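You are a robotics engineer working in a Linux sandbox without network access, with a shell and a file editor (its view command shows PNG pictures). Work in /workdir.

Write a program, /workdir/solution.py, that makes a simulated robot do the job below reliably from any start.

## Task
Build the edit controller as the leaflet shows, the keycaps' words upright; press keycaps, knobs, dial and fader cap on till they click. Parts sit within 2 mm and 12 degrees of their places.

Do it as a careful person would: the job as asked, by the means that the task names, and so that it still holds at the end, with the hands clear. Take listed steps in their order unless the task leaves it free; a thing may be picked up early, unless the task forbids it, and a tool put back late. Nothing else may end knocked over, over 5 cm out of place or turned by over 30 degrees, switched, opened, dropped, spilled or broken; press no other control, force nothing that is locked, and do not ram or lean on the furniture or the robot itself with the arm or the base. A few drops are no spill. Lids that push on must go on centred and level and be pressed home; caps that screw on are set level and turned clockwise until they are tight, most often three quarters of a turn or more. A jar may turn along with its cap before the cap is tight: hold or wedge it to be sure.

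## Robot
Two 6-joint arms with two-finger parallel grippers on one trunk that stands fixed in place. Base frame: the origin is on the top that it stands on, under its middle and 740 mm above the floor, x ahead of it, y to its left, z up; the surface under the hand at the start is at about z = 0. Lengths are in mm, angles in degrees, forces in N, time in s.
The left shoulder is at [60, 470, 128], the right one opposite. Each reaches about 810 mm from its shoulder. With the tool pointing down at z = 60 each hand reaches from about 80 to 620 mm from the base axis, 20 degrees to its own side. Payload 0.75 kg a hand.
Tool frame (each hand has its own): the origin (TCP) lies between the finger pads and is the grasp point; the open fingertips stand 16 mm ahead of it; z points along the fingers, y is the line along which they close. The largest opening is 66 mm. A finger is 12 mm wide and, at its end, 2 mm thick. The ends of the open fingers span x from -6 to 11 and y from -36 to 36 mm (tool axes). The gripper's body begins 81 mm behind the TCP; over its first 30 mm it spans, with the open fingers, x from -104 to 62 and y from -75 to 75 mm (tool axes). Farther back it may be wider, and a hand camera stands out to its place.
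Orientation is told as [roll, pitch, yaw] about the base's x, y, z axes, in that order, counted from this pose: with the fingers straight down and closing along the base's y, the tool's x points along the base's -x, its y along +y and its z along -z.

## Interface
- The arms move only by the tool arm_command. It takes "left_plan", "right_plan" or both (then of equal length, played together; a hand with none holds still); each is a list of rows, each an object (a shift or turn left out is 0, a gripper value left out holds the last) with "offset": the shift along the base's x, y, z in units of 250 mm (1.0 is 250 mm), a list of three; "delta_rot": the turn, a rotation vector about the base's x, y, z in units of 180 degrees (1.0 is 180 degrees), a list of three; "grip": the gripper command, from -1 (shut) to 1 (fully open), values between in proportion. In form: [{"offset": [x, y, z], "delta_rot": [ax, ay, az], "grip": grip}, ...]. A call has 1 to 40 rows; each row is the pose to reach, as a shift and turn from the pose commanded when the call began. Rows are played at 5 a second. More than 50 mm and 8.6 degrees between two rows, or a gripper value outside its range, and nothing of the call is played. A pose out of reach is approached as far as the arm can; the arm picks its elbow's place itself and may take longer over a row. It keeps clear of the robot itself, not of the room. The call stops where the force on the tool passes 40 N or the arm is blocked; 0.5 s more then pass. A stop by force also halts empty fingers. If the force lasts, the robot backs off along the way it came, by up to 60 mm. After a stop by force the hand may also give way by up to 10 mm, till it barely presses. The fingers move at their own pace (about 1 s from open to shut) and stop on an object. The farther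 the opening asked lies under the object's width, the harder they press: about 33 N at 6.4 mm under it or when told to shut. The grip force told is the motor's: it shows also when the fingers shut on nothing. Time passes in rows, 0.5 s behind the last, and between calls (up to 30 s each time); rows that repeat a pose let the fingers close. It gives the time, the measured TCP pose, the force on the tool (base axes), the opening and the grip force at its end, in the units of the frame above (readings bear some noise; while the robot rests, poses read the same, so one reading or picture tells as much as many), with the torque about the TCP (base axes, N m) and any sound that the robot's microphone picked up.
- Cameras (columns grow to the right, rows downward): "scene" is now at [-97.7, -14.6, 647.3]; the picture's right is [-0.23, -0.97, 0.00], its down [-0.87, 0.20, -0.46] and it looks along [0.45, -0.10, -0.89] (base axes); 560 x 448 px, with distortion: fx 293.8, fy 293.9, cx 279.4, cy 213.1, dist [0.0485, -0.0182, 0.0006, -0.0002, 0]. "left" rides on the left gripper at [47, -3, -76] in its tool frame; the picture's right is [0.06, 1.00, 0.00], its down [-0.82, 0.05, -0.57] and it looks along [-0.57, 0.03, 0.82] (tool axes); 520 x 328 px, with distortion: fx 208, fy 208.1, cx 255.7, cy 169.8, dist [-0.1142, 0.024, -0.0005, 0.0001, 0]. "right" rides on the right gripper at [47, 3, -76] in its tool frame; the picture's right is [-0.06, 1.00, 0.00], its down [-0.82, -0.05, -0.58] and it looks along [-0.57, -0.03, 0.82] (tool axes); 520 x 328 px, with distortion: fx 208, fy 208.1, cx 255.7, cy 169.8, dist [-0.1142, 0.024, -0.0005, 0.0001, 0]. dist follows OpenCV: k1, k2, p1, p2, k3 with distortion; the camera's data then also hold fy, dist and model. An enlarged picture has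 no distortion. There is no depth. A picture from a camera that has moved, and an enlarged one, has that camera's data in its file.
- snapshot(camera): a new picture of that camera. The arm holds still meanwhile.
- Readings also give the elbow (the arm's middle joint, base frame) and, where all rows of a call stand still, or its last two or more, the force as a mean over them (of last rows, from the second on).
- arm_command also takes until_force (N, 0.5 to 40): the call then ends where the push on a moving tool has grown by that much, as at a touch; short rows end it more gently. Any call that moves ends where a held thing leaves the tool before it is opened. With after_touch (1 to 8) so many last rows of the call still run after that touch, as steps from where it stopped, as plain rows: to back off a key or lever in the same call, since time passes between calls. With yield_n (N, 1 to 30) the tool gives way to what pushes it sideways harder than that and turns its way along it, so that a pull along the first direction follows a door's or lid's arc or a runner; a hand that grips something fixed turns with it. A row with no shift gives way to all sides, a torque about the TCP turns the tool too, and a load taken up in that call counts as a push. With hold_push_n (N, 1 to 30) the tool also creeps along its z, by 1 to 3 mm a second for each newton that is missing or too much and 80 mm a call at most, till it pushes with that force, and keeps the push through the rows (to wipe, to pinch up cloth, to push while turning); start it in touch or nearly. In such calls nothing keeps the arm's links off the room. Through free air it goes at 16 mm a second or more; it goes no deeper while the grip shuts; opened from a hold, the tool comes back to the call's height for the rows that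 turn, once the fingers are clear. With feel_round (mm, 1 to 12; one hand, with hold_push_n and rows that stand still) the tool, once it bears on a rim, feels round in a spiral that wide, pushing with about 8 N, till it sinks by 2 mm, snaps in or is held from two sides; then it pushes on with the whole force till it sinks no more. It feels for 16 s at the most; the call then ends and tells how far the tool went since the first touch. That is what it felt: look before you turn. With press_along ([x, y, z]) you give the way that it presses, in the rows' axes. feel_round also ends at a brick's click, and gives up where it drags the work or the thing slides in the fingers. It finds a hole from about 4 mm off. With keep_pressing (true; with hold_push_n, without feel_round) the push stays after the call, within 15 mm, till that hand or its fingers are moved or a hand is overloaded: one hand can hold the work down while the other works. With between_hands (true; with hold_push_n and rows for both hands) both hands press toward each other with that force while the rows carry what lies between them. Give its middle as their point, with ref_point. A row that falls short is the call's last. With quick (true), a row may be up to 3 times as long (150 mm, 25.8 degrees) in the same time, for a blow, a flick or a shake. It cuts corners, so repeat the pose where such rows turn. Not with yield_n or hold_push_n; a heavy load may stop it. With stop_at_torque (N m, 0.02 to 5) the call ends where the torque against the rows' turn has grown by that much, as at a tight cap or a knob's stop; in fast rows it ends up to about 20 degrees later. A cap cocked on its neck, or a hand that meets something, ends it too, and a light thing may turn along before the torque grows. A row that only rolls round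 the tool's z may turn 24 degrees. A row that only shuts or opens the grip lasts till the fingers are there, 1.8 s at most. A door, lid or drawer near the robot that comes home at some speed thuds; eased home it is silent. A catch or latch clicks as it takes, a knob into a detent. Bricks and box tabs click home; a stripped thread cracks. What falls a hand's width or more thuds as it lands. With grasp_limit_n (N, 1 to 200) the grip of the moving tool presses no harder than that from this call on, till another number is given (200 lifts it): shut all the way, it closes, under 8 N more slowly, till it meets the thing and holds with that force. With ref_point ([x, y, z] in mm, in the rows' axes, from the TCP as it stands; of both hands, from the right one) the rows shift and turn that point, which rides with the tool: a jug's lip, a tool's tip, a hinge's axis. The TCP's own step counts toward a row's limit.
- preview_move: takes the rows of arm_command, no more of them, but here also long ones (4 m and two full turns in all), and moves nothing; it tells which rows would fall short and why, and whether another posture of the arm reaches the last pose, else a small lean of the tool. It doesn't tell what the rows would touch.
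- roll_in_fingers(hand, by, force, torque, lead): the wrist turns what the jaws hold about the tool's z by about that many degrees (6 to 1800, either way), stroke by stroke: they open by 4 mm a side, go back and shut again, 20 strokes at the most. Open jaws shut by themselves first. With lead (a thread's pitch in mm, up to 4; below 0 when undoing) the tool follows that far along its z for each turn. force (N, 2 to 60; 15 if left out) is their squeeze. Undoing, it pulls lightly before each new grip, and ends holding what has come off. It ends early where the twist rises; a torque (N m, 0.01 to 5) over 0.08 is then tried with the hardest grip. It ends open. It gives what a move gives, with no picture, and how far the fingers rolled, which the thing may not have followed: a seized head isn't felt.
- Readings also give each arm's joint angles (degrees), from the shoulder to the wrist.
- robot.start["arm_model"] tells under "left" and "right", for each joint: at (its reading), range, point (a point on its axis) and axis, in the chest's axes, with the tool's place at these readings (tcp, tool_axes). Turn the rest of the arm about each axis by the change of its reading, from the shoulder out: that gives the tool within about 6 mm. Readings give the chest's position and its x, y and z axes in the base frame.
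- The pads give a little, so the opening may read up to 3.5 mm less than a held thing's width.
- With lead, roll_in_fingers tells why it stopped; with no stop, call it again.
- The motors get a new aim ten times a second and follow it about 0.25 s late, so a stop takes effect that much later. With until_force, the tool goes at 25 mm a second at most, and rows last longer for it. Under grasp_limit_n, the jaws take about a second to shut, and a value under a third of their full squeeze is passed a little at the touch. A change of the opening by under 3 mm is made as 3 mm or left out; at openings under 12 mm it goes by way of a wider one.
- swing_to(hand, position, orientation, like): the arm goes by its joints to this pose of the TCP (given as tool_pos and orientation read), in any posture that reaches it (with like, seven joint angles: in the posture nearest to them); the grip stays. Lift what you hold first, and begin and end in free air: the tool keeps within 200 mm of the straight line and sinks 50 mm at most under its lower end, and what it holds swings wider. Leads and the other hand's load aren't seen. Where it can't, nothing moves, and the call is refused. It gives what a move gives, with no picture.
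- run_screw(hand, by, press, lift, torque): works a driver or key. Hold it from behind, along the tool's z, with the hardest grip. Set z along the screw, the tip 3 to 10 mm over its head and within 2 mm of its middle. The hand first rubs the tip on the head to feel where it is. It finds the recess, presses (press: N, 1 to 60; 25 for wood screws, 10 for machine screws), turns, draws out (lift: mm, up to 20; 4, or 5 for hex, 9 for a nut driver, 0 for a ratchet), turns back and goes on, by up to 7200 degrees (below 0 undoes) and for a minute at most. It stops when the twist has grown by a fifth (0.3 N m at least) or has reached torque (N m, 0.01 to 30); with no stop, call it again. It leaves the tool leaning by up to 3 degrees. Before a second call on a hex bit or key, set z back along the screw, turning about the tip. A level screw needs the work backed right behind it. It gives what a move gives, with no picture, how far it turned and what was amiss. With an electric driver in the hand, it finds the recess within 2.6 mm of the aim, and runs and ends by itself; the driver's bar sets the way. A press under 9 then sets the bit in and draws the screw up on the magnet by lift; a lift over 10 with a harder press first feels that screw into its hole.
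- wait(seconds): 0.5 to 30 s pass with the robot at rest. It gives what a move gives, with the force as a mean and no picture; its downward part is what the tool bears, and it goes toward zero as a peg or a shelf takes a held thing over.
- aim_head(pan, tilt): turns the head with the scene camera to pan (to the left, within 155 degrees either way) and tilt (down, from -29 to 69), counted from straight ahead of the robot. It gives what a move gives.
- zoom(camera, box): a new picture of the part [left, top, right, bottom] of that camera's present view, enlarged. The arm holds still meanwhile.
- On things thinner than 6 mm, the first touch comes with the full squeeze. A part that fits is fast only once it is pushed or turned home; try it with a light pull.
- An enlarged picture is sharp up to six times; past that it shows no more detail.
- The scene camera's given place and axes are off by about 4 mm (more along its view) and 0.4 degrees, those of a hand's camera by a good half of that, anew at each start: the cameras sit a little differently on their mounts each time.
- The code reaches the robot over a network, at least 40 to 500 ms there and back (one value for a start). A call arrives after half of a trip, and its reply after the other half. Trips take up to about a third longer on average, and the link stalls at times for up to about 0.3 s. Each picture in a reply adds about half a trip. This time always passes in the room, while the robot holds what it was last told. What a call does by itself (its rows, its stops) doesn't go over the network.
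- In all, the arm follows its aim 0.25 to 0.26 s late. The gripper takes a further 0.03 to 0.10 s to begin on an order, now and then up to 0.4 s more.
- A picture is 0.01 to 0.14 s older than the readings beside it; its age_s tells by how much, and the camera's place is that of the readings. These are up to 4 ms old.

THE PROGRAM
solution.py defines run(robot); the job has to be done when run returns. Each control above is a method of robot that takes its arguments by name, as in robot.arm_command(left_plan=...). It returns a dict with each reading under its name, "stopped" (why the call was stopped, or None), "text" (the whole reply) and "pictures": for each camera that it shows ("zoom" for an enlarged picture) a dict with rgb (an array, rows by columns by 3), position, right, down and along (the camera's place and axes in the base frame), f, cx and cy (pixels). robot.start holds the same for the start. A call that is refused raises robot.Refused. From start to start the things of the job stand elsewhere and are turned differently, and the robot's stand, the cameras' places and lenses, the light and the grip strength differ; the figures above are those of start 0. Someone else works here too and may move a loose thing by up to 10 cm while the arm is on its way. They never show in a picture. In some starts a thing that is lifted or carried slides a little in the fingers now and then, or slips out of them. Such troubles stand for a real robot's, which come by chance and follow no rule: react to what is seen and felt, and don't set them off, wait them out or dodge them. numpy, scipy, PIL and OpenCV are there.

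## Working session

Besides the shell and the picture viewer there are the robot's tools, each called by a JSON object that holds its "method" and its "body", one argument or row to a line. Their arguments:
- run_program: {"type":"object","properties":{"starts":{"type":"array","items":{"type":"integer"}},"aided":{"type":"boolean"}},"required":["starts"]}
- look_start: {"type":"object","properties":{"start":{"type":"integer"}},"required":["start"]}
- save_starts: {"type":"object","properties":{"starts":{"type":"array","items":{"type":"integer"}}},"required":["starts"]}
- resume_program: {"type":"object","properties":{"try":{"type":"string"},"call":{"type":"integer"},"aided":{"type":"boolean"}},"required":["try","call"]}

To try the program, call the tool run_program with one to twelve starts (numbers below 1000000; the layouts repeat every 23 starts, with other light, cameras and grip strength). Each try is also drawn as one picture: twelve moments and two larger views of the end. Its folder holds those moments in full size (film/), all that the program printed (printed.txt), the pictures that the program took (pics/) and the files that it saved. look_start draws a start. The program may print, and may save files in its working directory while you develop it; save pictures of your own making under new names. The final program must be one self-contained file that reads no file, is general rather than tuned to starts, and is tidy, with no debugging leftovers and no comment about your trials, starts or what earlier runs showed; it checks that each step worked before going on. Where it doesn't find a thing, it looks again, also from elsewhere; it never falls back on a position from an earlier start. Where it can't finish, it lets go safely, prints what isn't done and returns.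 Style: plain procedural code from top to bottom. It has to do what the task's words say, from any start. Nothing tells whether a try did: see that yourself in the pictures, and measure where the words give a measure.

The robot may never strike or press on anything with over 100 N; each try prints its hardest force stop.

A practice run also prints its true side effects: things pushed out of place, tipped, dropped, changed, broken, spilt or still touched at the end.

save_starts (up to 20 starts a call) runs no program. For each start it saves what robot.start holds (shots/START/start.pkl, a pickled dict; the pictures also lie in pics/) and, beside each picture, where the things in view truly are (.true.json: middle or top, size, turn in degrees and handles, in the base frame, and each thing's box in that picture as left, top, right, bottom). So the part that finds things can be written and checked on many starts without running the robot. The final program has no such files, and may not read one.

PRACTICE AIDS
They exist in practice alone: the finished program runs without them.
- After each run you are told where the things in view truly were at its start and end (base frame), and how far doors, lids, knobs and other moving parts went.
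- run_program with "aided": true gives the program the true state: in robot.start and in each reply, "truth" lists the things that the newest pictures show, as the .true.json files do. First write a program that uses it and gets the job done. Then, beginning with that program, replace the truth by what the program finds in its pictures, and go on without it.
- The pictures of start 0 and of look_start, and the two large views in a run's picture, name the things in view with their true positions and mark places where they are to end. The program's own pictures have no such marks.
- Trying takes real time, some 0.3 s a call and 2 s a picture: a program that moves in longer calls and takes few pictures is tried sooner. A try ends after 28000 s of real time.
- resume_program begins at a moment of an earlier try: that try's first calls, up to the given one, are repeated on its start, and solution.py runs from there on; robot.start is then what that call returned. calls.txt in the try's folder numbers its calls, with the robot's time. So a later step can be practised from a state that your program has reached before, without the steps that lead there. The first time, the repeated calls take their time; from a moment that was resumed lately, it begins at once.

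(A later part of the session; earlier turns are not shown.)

View /workdir/m.png

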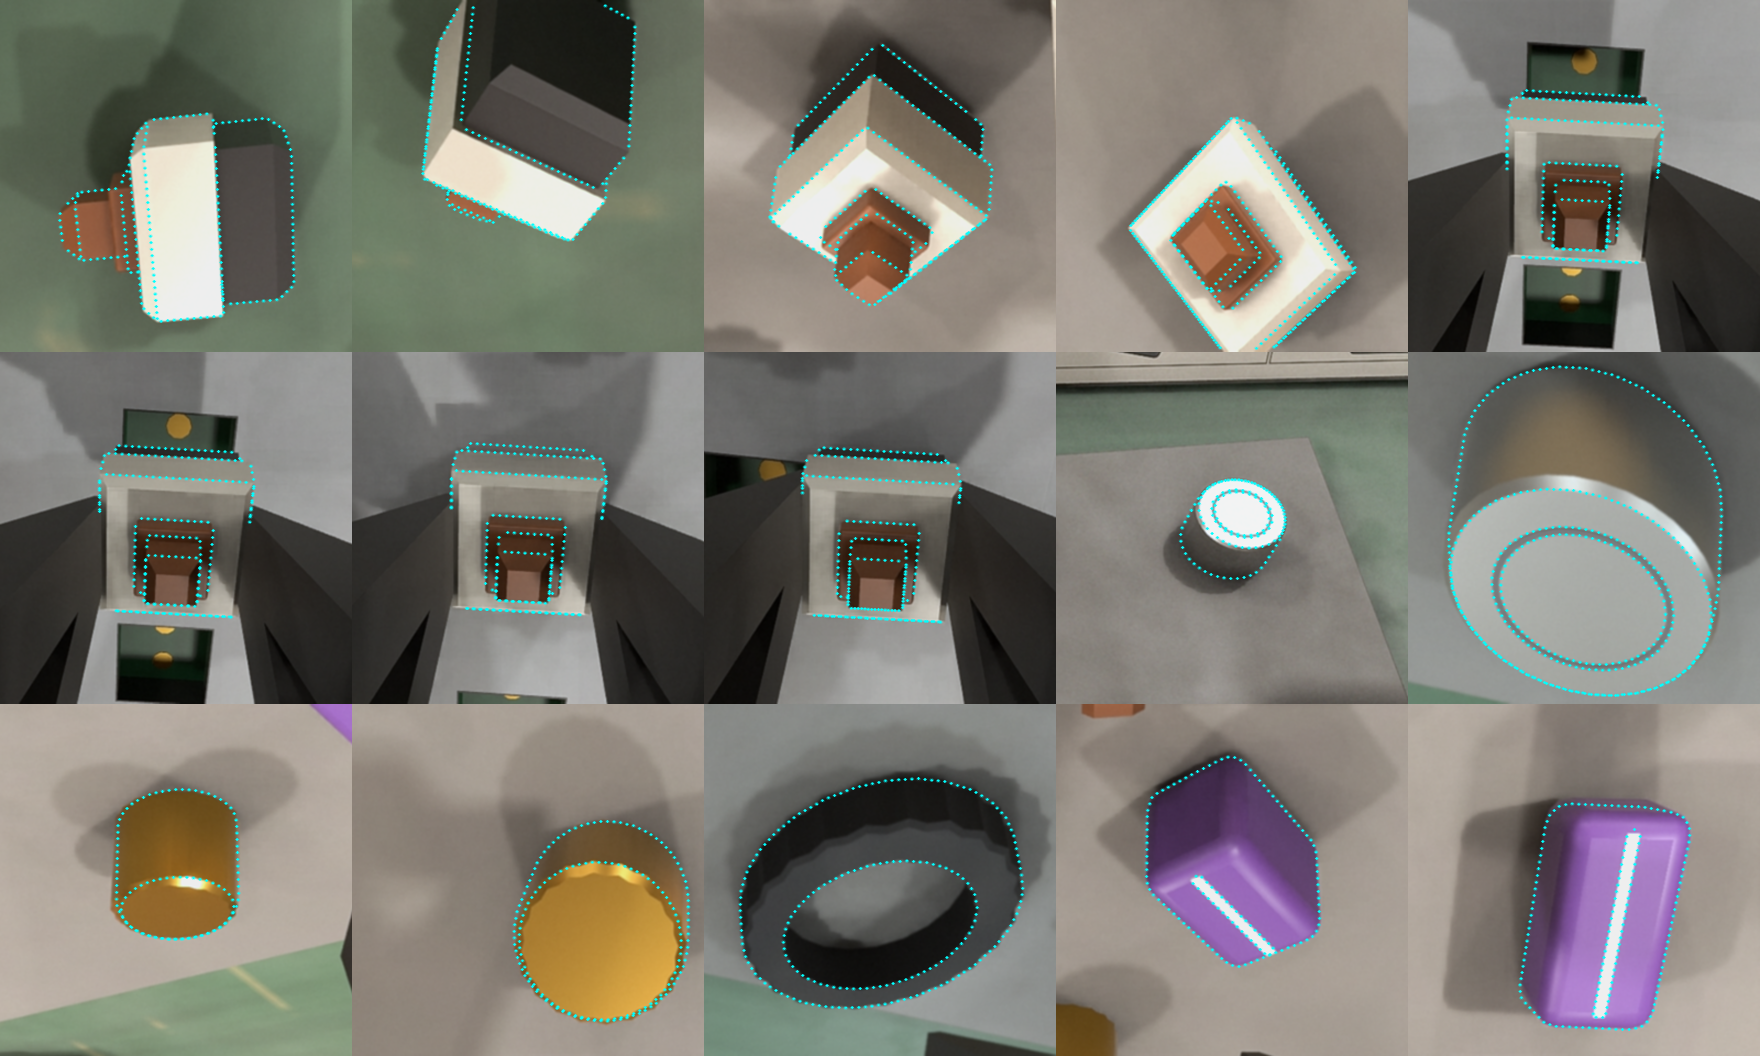

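```bash
cd /workdir && ls -la . src data && wc -l src/*.py
```

```text
.:
total 3532
drwxr-xr-x  8 agent agent    4096 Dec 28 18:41 .
drwxr-xr-x 22 root  root     4096 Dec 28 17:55 ..
-rw-r--r--  1 agent agent     261 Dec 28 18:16 build.py
-rw-r--r--  1 agent agent    2759 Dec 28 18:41 bundle.py
drwxr-xr-x 15 agent agent    4096 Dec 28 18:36 data
-rw-r--r--  1 agent agent    1683 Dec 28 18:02 dev.py
-rw-r--r--  1 agent agent    3880 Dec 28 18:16 exp1.py
-rw-r--r--  1 agent agent    1474 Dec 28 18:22 exp2.py
-rw-r--r--  1 agent agent    1941 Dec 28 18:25 exp3.py
-rw-r--r--  1 agent agent    5885 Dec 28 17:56 exp_survey.py
-rw-r--r--  1 agent agent    1916 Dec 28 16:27 explib.py
-rw-r--r--  1 agent agent    4676 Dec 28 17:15 explib2.py
-rw-r--r--  1 agent agent    1619 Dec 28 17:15 kin.py
-rw-r--r--  1 agent agent 1810525 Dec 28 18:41 m.png
-rw-r--r--  1 agent agent 1629382 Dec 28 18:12 m1.png
-rw-r--r--  1 agent agent     805 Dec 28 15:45 mont.py
drwxr-xr-x  2 agent agent    4096 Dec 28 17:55 pics
-rw-r--r--  1 agent agent     605 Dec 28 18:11 plot.py
drwxr-xr-x 30 agent agent    4096 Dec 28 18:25 runs
drwxr-xr-x 25 agent agent    4096 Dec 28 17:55 shots
-rw-r--r--  1 agent agent     676 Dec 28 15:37 show_truth.py
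-rw-r--r--  1 agent agent   29669 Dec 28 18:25 solution.py
drwxr-xr-x  2 agent agent    4096 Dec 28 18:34 src
drwxr-xr-x  3 agent agent    4096 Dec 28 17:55 start0
-rw-r--r--  1 agent agent    2714 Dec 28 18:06 t_arm.py
-rw-r--r--  1 agent agent     747 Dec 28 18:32 t_board.py
-rw-r--r--  1 agent agent    3624 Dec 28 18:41 t_bundle.py
-rw-r--r--  1 agent agent    1634 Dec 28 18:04 t_case.py
-rw-r--r--  1 agent agent     954 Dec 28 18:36 t_col.py
-rw-r--r--  1 agent agent    3409 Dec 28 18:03 t_dims.py
-rw-r--r--  1 agent agent    1608 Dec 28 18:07 t_k.py
-rw-r--r--  1 agent agent     811 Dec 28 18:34 t_parts.py
-rw-r--r--  1 agent agent    1314 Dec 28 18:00 vt.py

data:
total 344
drwxr-xr-x 15 agent agent   4096 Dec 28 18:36 .
drwxr-xr-x  8 agent agent   4096 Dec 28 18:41 ..
-rw-r--r--  1 agent agent 250628 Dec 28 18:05 armcal.pkl
drwxr-xr-x  2 agent agent   4096 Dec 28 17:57 close0
drwxr-xr-x  2 agent agent   4096 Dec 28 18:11 fing
drwxr-xr-x  2 agent agent   4096 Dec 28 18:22 hand1
-rw-r--r--  1 agent agent  27406 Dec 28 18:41 parts.pkl
drwxr-xr-x  2 agent agent   4096 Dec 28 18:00 s0
drwxr-xr-x  2 agent agent   4096 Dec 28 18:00 s10
drwxr-xr-x  2 agent agent   4096 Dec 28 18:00 s14
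drwxr-xr-x  2 agent agent   4096 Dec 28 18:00 s15
drwxr-xr-x  2 agent agent   4096 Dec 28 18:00 s16
drwxr-xr-x  2 agent agent   4096 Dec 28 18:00 s18
drwxr-xr-x  2 agent agent   4096 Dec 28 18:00 s21
drwxr-xr-x  2 agent agent   4096 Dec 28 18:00 s3
drwxr-xr-x  2 agent agent   4096 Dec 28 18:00 s7
drwxr-xr-x  2 agent agent   4096 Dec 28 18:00 s8
-rw-r--r--  1 agent agent   5426 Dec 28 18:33 scene.pkl

src:
total 64
drwxr-xr-x 2 agent agent  4096 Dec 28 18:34 .
drwxr-xr-x 8 agent agent  4096 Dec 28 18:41 ..
-rw-r--r-- 1 agent agent  2349 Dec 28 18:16 a_head.py
-rw-r--r-- 1 agent agent  1677 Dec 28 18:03 b_shapes.py
-rw-r--r-- 1 agent agent  3210 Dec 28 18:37 b_z_parts.py
-rw-r--r-- 1 agent agent 10430 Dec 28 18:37 c_fit.py
-rw-r--r-- 1 agent agent  8526 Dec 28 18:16 d_arm.py
-rw-r--r-- 1 agent agent  3014 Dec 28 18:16 e_calibrate.py
-rw-r--r-- 1 agent agent  5411 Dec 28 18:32 f_survey.py
-rw-r--r-- 1 agent agent  7475 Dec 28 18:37 g_parts.py
   90 src/a_head.py
   38 src/b_shapes.py
   47 src/b_z_parts.py
  203 src/c_fit.py
  170 src/d_arm.py
   53 src/e_calibrate.py
   96 src/f_survey.py
  140 src/g_parts.py
  837 total
```

```bash
cd /workdir && cat src/a_head.py src/b_shapes.py src/b_z_parts.py src/c_fit.py
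```

```text
"""Builds the edit controller: switches, keycaps, fader cap, knobs, shuttle ring and jog dial, in the leaflet's order.

Lengths are in mm and angles in degrees. A pose is a 4 x 4 matrix. A part's frame has its origin in the middle of its
underside and z up; the case's frame has its origin in the middle of its top, x to the right and y to the back.
"""
import itertools
from types import SimpleNamespace

import cv2
import numpy as np
from scipy.optimize import least_squares
from scipy.spatial import ConvexHull
from scipy.spatial.transform import Rotation

cv2.setNumThreads(1)
norm = np.linalg.norm
inv = np.linalg.inv
UP = np.array([0.0, 0.0, 1.0])


# ---------------------------------------------------------------- poses

def rx(angle):
    c, s = np.cos(np.radians(angle)), np.sin(np.radians(angle))
    return np.array([[1, 0, 0], [0, c, -s], [0, s, c]])


def ry(angle):
    c, s = np.cos(np.radians(angle)), np.sin(np.radians(angle))
    return np.array([[c, 0, s], [0, 1, 0], [-s, 0, c]])


def rz(angle):
    c, s = np.cos(np.radians(angle)), np.sin(np.radians(angle))
    return np.array([[c, -s, 0], [s, c, 0], [0, 0, 1]])


def turn(vector):
    return cv2.Rodrigues(np.radians(np.asarray(vector, float)))[0]


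def turn_vector(matrix):
    return Rotation.from_matrix(matrix[:3, :3]).as_rotvec(degrees=True)


def frame(rotation=None, position=(0, 0, 0)):
    pose = np.eye(4)
    if rotation is not None:
        pose[:3, :3] = rotation
    pose[:3, 3] = position
    return pose


def shift(x, y, z):
    return frame(None, (x, y, z))


def moved(pose, vector):
    return shift(*vector) @ pose


def apply(pose, points):
    return np.asarray(points, float) @ pose[:3, :3].T + pose[:3, 3]


def twist(change):
    """The pose for a small shift (first three numbers) and turn (last three)."""
    return frame(turn(change[3:]), change[:3])


def untwist(pose):
    return np.r_[pose[:3, 3], turn_vector(pose)]


def unit(vector):
    return np.asarray(vector, float) / max(norm(vector), 1e-9)


def angle_between(a, b):
    return np.degrees(np.arccos(np.clip(unit(a) @ unit(b), -1, 1)))


def turn_onto(a, b):
    """The smallest rotation that takes direction a to direction b."""
    axis = np.cross(a, b)
    if norm(axis) < 1e-6:
        axis = np.cross(a, [0.3, 0.5, 0.8])
    return turn(unit(axis) * angle_between(a, b))


# ---------------------------------------------------------------- shapes
# A shape is a list of convex pieces, each of one material. A flat piece is a mark that shows from one side only.

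def piece(material, points):
    points = np.array(points, float)
    planes = np.unique(ConvexHull(points).equations.round(5), axis=0)
    middle = (points.min(0) + points.max(0)) / 2
    return dict(material=material, points=points, planes=planes, middle=middle, radius=norm(points - middle, axis=1).max())


def mark(material, points, side=1):
    return dict(material=material, points=np.array(points, float), side=side)


def oblong(width, depth, z, x=0.0, y=0.0):
    return [(x + i * width / 2, y + j * depth / 2, z) for i, j in ((1, 1), (-1, 1), (-1, -1), (1, -1))]


def circle(diameter, z, x=0.0, y=0.0, corners=32):
    angles = np.arange(corners) * 2 * np.pi / corners
    return [(x + diameter / 2 * np.cos(a), y + diameter / 2 * np.sin(a), z) for a in angles]


def square_piece(material, *levels):
    return piece(material, [p for width, z in levels for p in oblong(width, width, z)])


def round_piece(material, *levels, x=0.0, y=0.0):
    return piece(material, [p for diameter, z in levels for p in circle(diameter, z, x, y)])


def rounded_block(material, width, depth, height, radius):
    steps = np.radians([0, 30, 60, 90])
    corner = np.unique(np.round([(np.cos(a) * np.cos(b), np.sin(a) * np.cos(b), np.sin(b)) for a in steps for b in steps], 6), axis=0)
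    corner = corner * radius + np.array([width, depth, height]) / 2 - radius
    return piece(material, np.vstack([corner * signs for signs in itertools.product((1, -1), repeat=3)]) + (0, 0, height / 2))


# Hue range and least vividness of the coloured materials.
HUES = dict(red=(-14, 10, 0.45), orange=(17, 33, 0.55), yellow=(44, 64, 0.5), green=(112, 145, 0.33), blue=(205, 230, 0.36),
            purple=(255, 295, 0.25), brown=(8, 26, 0.38), gold=(32, 58, 0.48))

BOARD_HEIGHT, BOARD_SIZE = 15.0, (200, 720)
BOARD = [mark("any", oblong(*BOARD_SIZE, 0)), piece("any", oblong(*BOARD_SIZE, -0.2) + oblong(*BOARD_SIZE, -BOARD_HEIGHT))]
CASE_HEIGHT = 27.0
SOCKETS = [(x, y) for y in (26, -26) for x in (-100, -64, -28)]
LEVER, SHAFTS, HUB = (18, 8), [(64, 44), (108, 44)], (84, -22)

CASE_BODY = rounded_block("any", 260, 136, 24, 3)
CASE_BODY = piece("any", CASE_BODY["points"] - (0, 0, 24))
CASE = ([CASE_BODY, mark("dark", oblong(3, 84, 0, LEVER[0])), round_piece("dark", (39, 0), (39, 5), (36, 7), x=HUB[0], y=HUB[1]),
         piece(None, oblong(12, 6, 0, *LEVER) + oblong(12, 6, 2, *LEVER)), piece(None, oblong(8, 3, 0, *LEVER) + oblong(8, 3, 13, *LEVER)),
         round_piece(None, (6, 7), (6, 17), x=HUB[0], y=HUB[1])]
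        + [mark("dark", oblong(16.4, 16.4, 0, x, y)) for x, y in SOCKETS]
        + [mark("dark", oblong(7.5, 0.8, 0, LEVER[0] + x, y)) for x in (-5.25, 5.25) for y in range(-36, 37, 12)]
        + [round_piece("any", (6, 0), (6, 1), x=x, y=y) for x in (-122, 122) for y in (-60, 60)]
        + [round_piece(None, (6, 0), (6, 14), x=x, y=y) for x, y in SHAFTS])

SWITCH = [square_piece("dark", (13, 0), (16.2, 1.6), (16.2, 8)), square_piece("light", (18, 8), (18, 15.2)), square_piece("light", (18, 15.2), (15.8, 17)),
          square_piece("brown", (8.6, 17), (8.6, 19.7)), square_piece("brown", (6, 19.7), (6, 23.8), (3.8, 25.7))]
FADER = [rounded_block("purple", 24, 14, 16, 2.3), mark("light", oblong(20.5, 1.5, 16))]
KNOB = [round_piece("gold", (20.5, 0), (20.5, 16.2), (18.9, 17)), mark("any", circle(19.4, 17))]
RING = [round_piece("dark", (57, 0), (57, 11), (55, 12)), mark("any", circle(40, 12)), mark("any", circle(40, 0), -1)]
DIAL = [round_piece("any", (36, 0), (36, 18.6), (33.2, 20)), mark("any", circle(34.4, 20)), mark("dark", circle(24.8, 20)),
        mark("light", circle(22.8, 20))]


def new_kind(name, shape, colour, count, sides, tips, word=None):
    """sides is the number of turns about z that look alike (0 for all); tips is the height at which the fingertips take it."""
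    points = np.vstack([one["points"] for one in shape])
    size = points.max(0) - points.min(0)
    return SimpleNamespace(name=name, shape=shape, colour=colour, count=count, sides=sides, tips=tips, word=word, points=points, size=size,
                           middle=size * UP / 2)


KEYS = [new_kind(word + " keycap", [rounded_block(colour, 24, 24, 14, 2.6)], colour, 1, 4, 4, word)
        for word, colour in (("IN", "green"), ("MARK", "yellow"), ("OUT", "red"), ("BACK", "blue"), ("STOP", "light"), ("PLAY", "orange"))]
SWITCHES = new_kind("switch", SWITCH, "brown", 6, 4, 11)
FADER_CAP = new_kind("fader cap", FADER, "purple", 1, 2, 7)
KNOBS = new_kind("knob", KNOB, "gold", 2, 0, 8)
SHUTTLE_RING = new_kind("shuttle ring", RING, "dark", 1, 0, 4)
JOG_DIAL = new_kind("jog dial", DIAL, "light", 1, 0, 11)
KINDS = [SWITCHES] + KEYS + [FADER_CAP, KNOBS, SHUTTLE_RING, JOG_DIAL]


# ---------------------------------------------------------------- fitting shapes to pictures

def as_view(picture, camera=None, white=(1, 1, 1)):
    """A picture without distortion, with its colours balanced and its camera's pose."""
    if camera is None:
        camera = frame(np.array([picture["right"], picture["down"], picture["along"]]).T, picture["position"])
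        camera[:3, :3] = Rotation.from_matrix(camera[:3, :3]).as_matrix()
    rgb = np.minimum(cv2.GaussianBlur(np.asarray(picture["rgb"], np.float32), (0, 0), 0.7) / np.float32(white), np.float32(255 / max(white)))
    return dict(rgb=rgb, camera=camera, f=picture["f"], centre=np.array([picture["cx"], picture["cy"]]) - 0.5)


def project(view, points):
    local = (np.asarray(points, float) - view["camera"][:3, 3]) @ view["camera"][:3, :3]
    return view["centre"] + view["f"] * local[..., :2] / np.maximum(local[..., 2:], 5)


def ray(view, pixels):
    flat = (np.asarray(pixels, float) - view["centre"]) / view["f"]
    return np.concatenate([flat, np.ones_like(flat[..., :1])], -1) @ view["camera"][:3, :3].T


def on_level(view, pixels, z):
    """Where the rays through these pixels meet the level plane at height z."""
    rays, eye = ray(view, pixels), view["camera"][:3, 3]
    return eye + rays * (z - eye[2]) / rays[..., 2:]


def inside(view, pixels, margin=3):
    rows, columns = view["rgb"].shape[:2]
    return ((pixels >= margin) & (pixels < (columns - margin, rows - margin))).all(-1)


def sample(image, pixels):
    pixels = np.asarray(pixels, np.float32)
    return cv2.remap(image, pixels[..., 0], pixels[..., 1], cv2.INTER_LINEAR, borderMode=cv2.BORDER_REPLICATE)


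def ramp(value, low, high):
    return np.clip((value - low) / (high - low), 0, 1)


def likeness(rgb, material):
    """How much each colour looks like the material, from 0 to 1."""
    hsv = cv2.cvtColor(np.ascontiguousarray(rgb, np.float32).reshape(1, -1, 3), cv2.COLOR_RGB2HSV).reshape(rgb.shape)
    first, last, palest = HUES[material]
    off = np.abs((hsv[..., 0] - (first + last) / 2 + 180) % 360 - 180) - (last - first) / 2
    vivid = hsv[..., 1] * hsv[..., 2] / (np.minimum(hsv[..., 2], 130) + 10)
    like = ramp(off, 5, 0) * ramp(vivid, palest - 0.08, palest + 0.08) * ramp(hsv[..., 2], 18, 34)
    return np.maximum(like, 0.8 * ramp(rgb[..., 1], 215, 235)) if material == "gold" else like


def covered(points, eye, pieces, margin=-0.05):
    """Which points lie behind one of the pieces, seen from the eye."""
    hit = np.zeros(len(points), bool)
    rays = points - eye
    length = norm(rays, axis=1)
    for one in pieces:
        if "planes" not in one:
            continue
        aim = one["middle"] - eye
        near = np.flatnonzero(aim @ aim - (rays @ aim / length) ** 2 < (one["radius"] + abs(margin)) ** 2)
        if len(near):
            clear = one["planes"][:, :3] @ eye + one["planes"][:, 3] - margin
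            rate = rays[near] @ one["planes"][:, :3].T
            cross = -clear / np.where(np.abs(rate) < 1e-9, 1e-9, rate)
            enter = np.where(rate < 0, cross, 0).max(1)
            hit[near] |= enter < np.where(rate >= 0, cross, 1).min(1).clip(max=1)
    return hit


def outline(view, shape, pose, blockers=(), spacing=4.0):
    """Points along the shape's visible contours: their places on the shape, outward normals in the picture, materials."""
    eye = apply(inv(pose), view["camera"][:3, 3])
    places, normals, materials = [np.zeros((0, 3))], [np.zeros((0, 2))], []
    for one in shape:
        if one["material"] is None or ("side" in one and one["side"] * unit(eye - one["points"][0])[2] < 0.25):
            continue
        world = apply(pose, one["points"])
        if ((world - view["camera"][:3, 3]) @ view["camera"][:3, 2]).min() < 25:
            continue
        pixels = project(view, world)
        order = cv2.convexHull(pixels.astype(np.float32), returnPoints=False).ravel()
        following = np.roll(order, -1)
        sides = pixels[following] - pixels[order]
        lengths = norm(sides, axis=1) + 1e-9
        ends = np.cumsum(lengths)
        count = max(int(ends[-1] / spacing), 6)
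        along = (np.arange(count) + 0.5) * ends[-1] / count
        k = np.searchsorted(ends, along)
        share = 1 - (ends[k] - along) / lengths[k]
        points = one["points"][order[k]] * (1 - share[:, None]) + one["points"][following[k]] * share[:, None]
        keep = ~covered(points, eye, [other for other in shape if other is not one])
        if len(one["points"]) <= 12:
            keep &= np.minimum(share, 1 - share) * lengths[k] > 1.5
        places.append(points[keep])
        normals.append((sides[k, ::-1] * (1, -1) / lengths[k, None])[keep])
        materials += [one["material"]] * keep.sum()
    places, normals, materials = np.vstack(places), np.vstack(normals), np.array(materials, str)
    world = apply(pose, places)
    keep = inside(view, project(view, world))
    for other, other_pose in blockers:
        back = inv(other_pose)
        keep &= ~covered(apply(back, world), apply(back, view["camera"][:3, 3]), other, 1.0)
    return places[keep], normals[keep], materials[keep]


def edge_strength(inner, outer, material):
    """How well the step between two colours suits the border of the material, from 0 to 1."""
    level = (inner + outer).mean(-1) / 2 + 25
    step = norm(inner - outer, axis=-1) / level
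    strength = step / (step + 0.15)
    if material in HUES:
        return strength
    brighter = (inner - outer).sum(-1) > 0
    if material == "dark":
        return strength * ~brighter
    return strength * np.where(brighter, 1, 0.6) if material == "light" else strength


def edge_profiles(view, pixels, normals, materials, reach):
    """Along each normal: the strength of the edges that are there, and their exact offsets in pixels."""
    offsets = np.arange(-reach - 3, reach + 4)
    lines = pixels[:, None] + offsets[:, None] * normals[:, None]
    across = normals[:, None, ::-1] * (1, -1)
    colours = sum(sample(view["rgb"], lines + k * across) for k in (-1.2, 0, 1.2)) / 3
    slope = norm(colours[:, 4:-2] - colours[:, 2:-4], axis=-1)
    before = norm(colours[:, 3:-3] - colours[:, 1:-5], axis=-1)
    after = norm(colours[:, 5:-1] - colours[:, 3:-3], axis=-1)
    exact = offsets[3:-3] + np.clip((after - before) / (2 * np.maximum(2 * slope - before - after, 1e-3)), -0.6, 0.6)
    strength = np.zeros_like(slope)
    for material in set(materials):
        rows = materials == material
        strength[rows] = edge_strength(colours[rows, 2:-4], colours[rows, 4:-2], material)
        if material in HUES:
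            like = likeness(colours[rows], material)
            strength[rows] *= 0.2 + 0.8 * np.clip(like[:, :-6] - like[:, 6:], 0, 1)
    return strength * (slope >= before) * (slope > after), exact


def pixel_motion(view, pose, places, normals):
    """How far each contour point moves along its normal for a twist of the pose."""
    local = apply(inv(view["camera"]) @ pose, places)
    rate = np.c_[normals, -(normals * local[:, :2]).sum(1) / local[:, 2]] * view["f"] / local[:, 2:]
    rate = rate @ view["camera"][:3, :3].T @ pose[:3, :3]
    return np.c_[rate, np.radians(np.cross(places, rate))]


def best_shift(view, pixels, normals, materials, reach, stride=1):
    """The shift in the picture that lays the contour points best on edges, and the mean edge strength there."""
    steps = np.arange(-reach, reach + 1, stride)
    grid = np.stack(np.meshgrid(steps, steps), -1).reshape(-1, 2)
    total = np.zeros(len(grid))
    for material in set(materials):
        rows = materials == material
        spots, half = pixels[rows, None] + grid, normals[rows, None] * max(1.2, stride)
        inner, outer = sample(view["rgb"], spots - half), sample(view["rgb"], spots + half)
        strength = edge_strength(inner, outer, material)
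        if material in HUES:
            strength *= 0.2 + 0.8 * np.clip(likeness(inner, material) - likeness(outer, material), 0, 1)
        total += strength.sum(0)
    total *= 1 - 0.05 * norm(grid, axis=1) ** 2 / reach ** 2
    return grid[total.argmax()], total.max() / len(pixels)


def fit(view, shape, guess, doubt, blockers=(), search=0.0, widths=(4, 2.5, 1.5, 1, 0.7), spacing=4.0):
    """Refines a pose by the edges in a picture.

    doubt is the guess's covariance for twists, or its six standard deviations; search is how far off it may be in mm.
    Returns the pose, the share of the contours that was found, and the covariance.
    """
    trust = inv(np.diag(np.square(doubt)) if np.ndim(doubt) == 1 else doubt)
    pose, score, information = guess, 0.0, trust
    for width in ([0] if search else []) + list(widths):
        places, normals, materials = outline(view, shape, pose, blockers, spacing * (1 if width else 1.7))
        if len(places) < 10:
            return guess, 0.0, inv(trust)
        pixels = project(view, apply(pose, places))
        motion = pixel_motion(view, pose, places, normals)
        so_far = untwist(inv(guess) @ pose)
        if not width:
            distance = norm(apply(pose, places).mean(0) - view["camera"][:3, 3])
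            reach = max(int(search * view["f"] / distance), 2)
            stride = reach // 14 + 1
            offset = best_shift(view, pixels, normals, materials, reach, stride)[0]
            if stride > 2:
                offset = offset + best_shift(view, pixels + offset, normals, materials, stride)[0]
            sideways = apply(pose, places).mean(0) - view["camera"][:3, 3]
            pose = moved(pose, view["camera"][:3, :2] @ offset * (sideways @ view["camera"][:3, 2]) / view["f"])
            continue
        strength, exact = edge_profiles(view, pixels, normals, materials, int(2.5 * width + 2))
        change = np.zeros(6)
        for _ in range(4):
            miss = exact - (motion @ change)[:, None]
            votes = strength ** 2 * np.exp(-0.5 * (miss / width) ** 2)
            chosen = np.arange(len(votes)), votes.argmax(1)
            weight = votes[chosen] / (votes.sum(1) + 0.08) / (0.3 + 0.5 * width ** 2)
            information = trust + motion.T @ (motion * weight[:, None])
            change = np.linalg.solve(information, motion.T @ (weight * exact[chosen]) - trust @ so_far)
        pose = pose @ twist(change)
        score = float((ramp(strength, 0.1, 0.45) * np.exp(-0.5 * (miss / max(width, 1)) ** 2)).max(1).mean())
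    return pose, score, inv(information)
```

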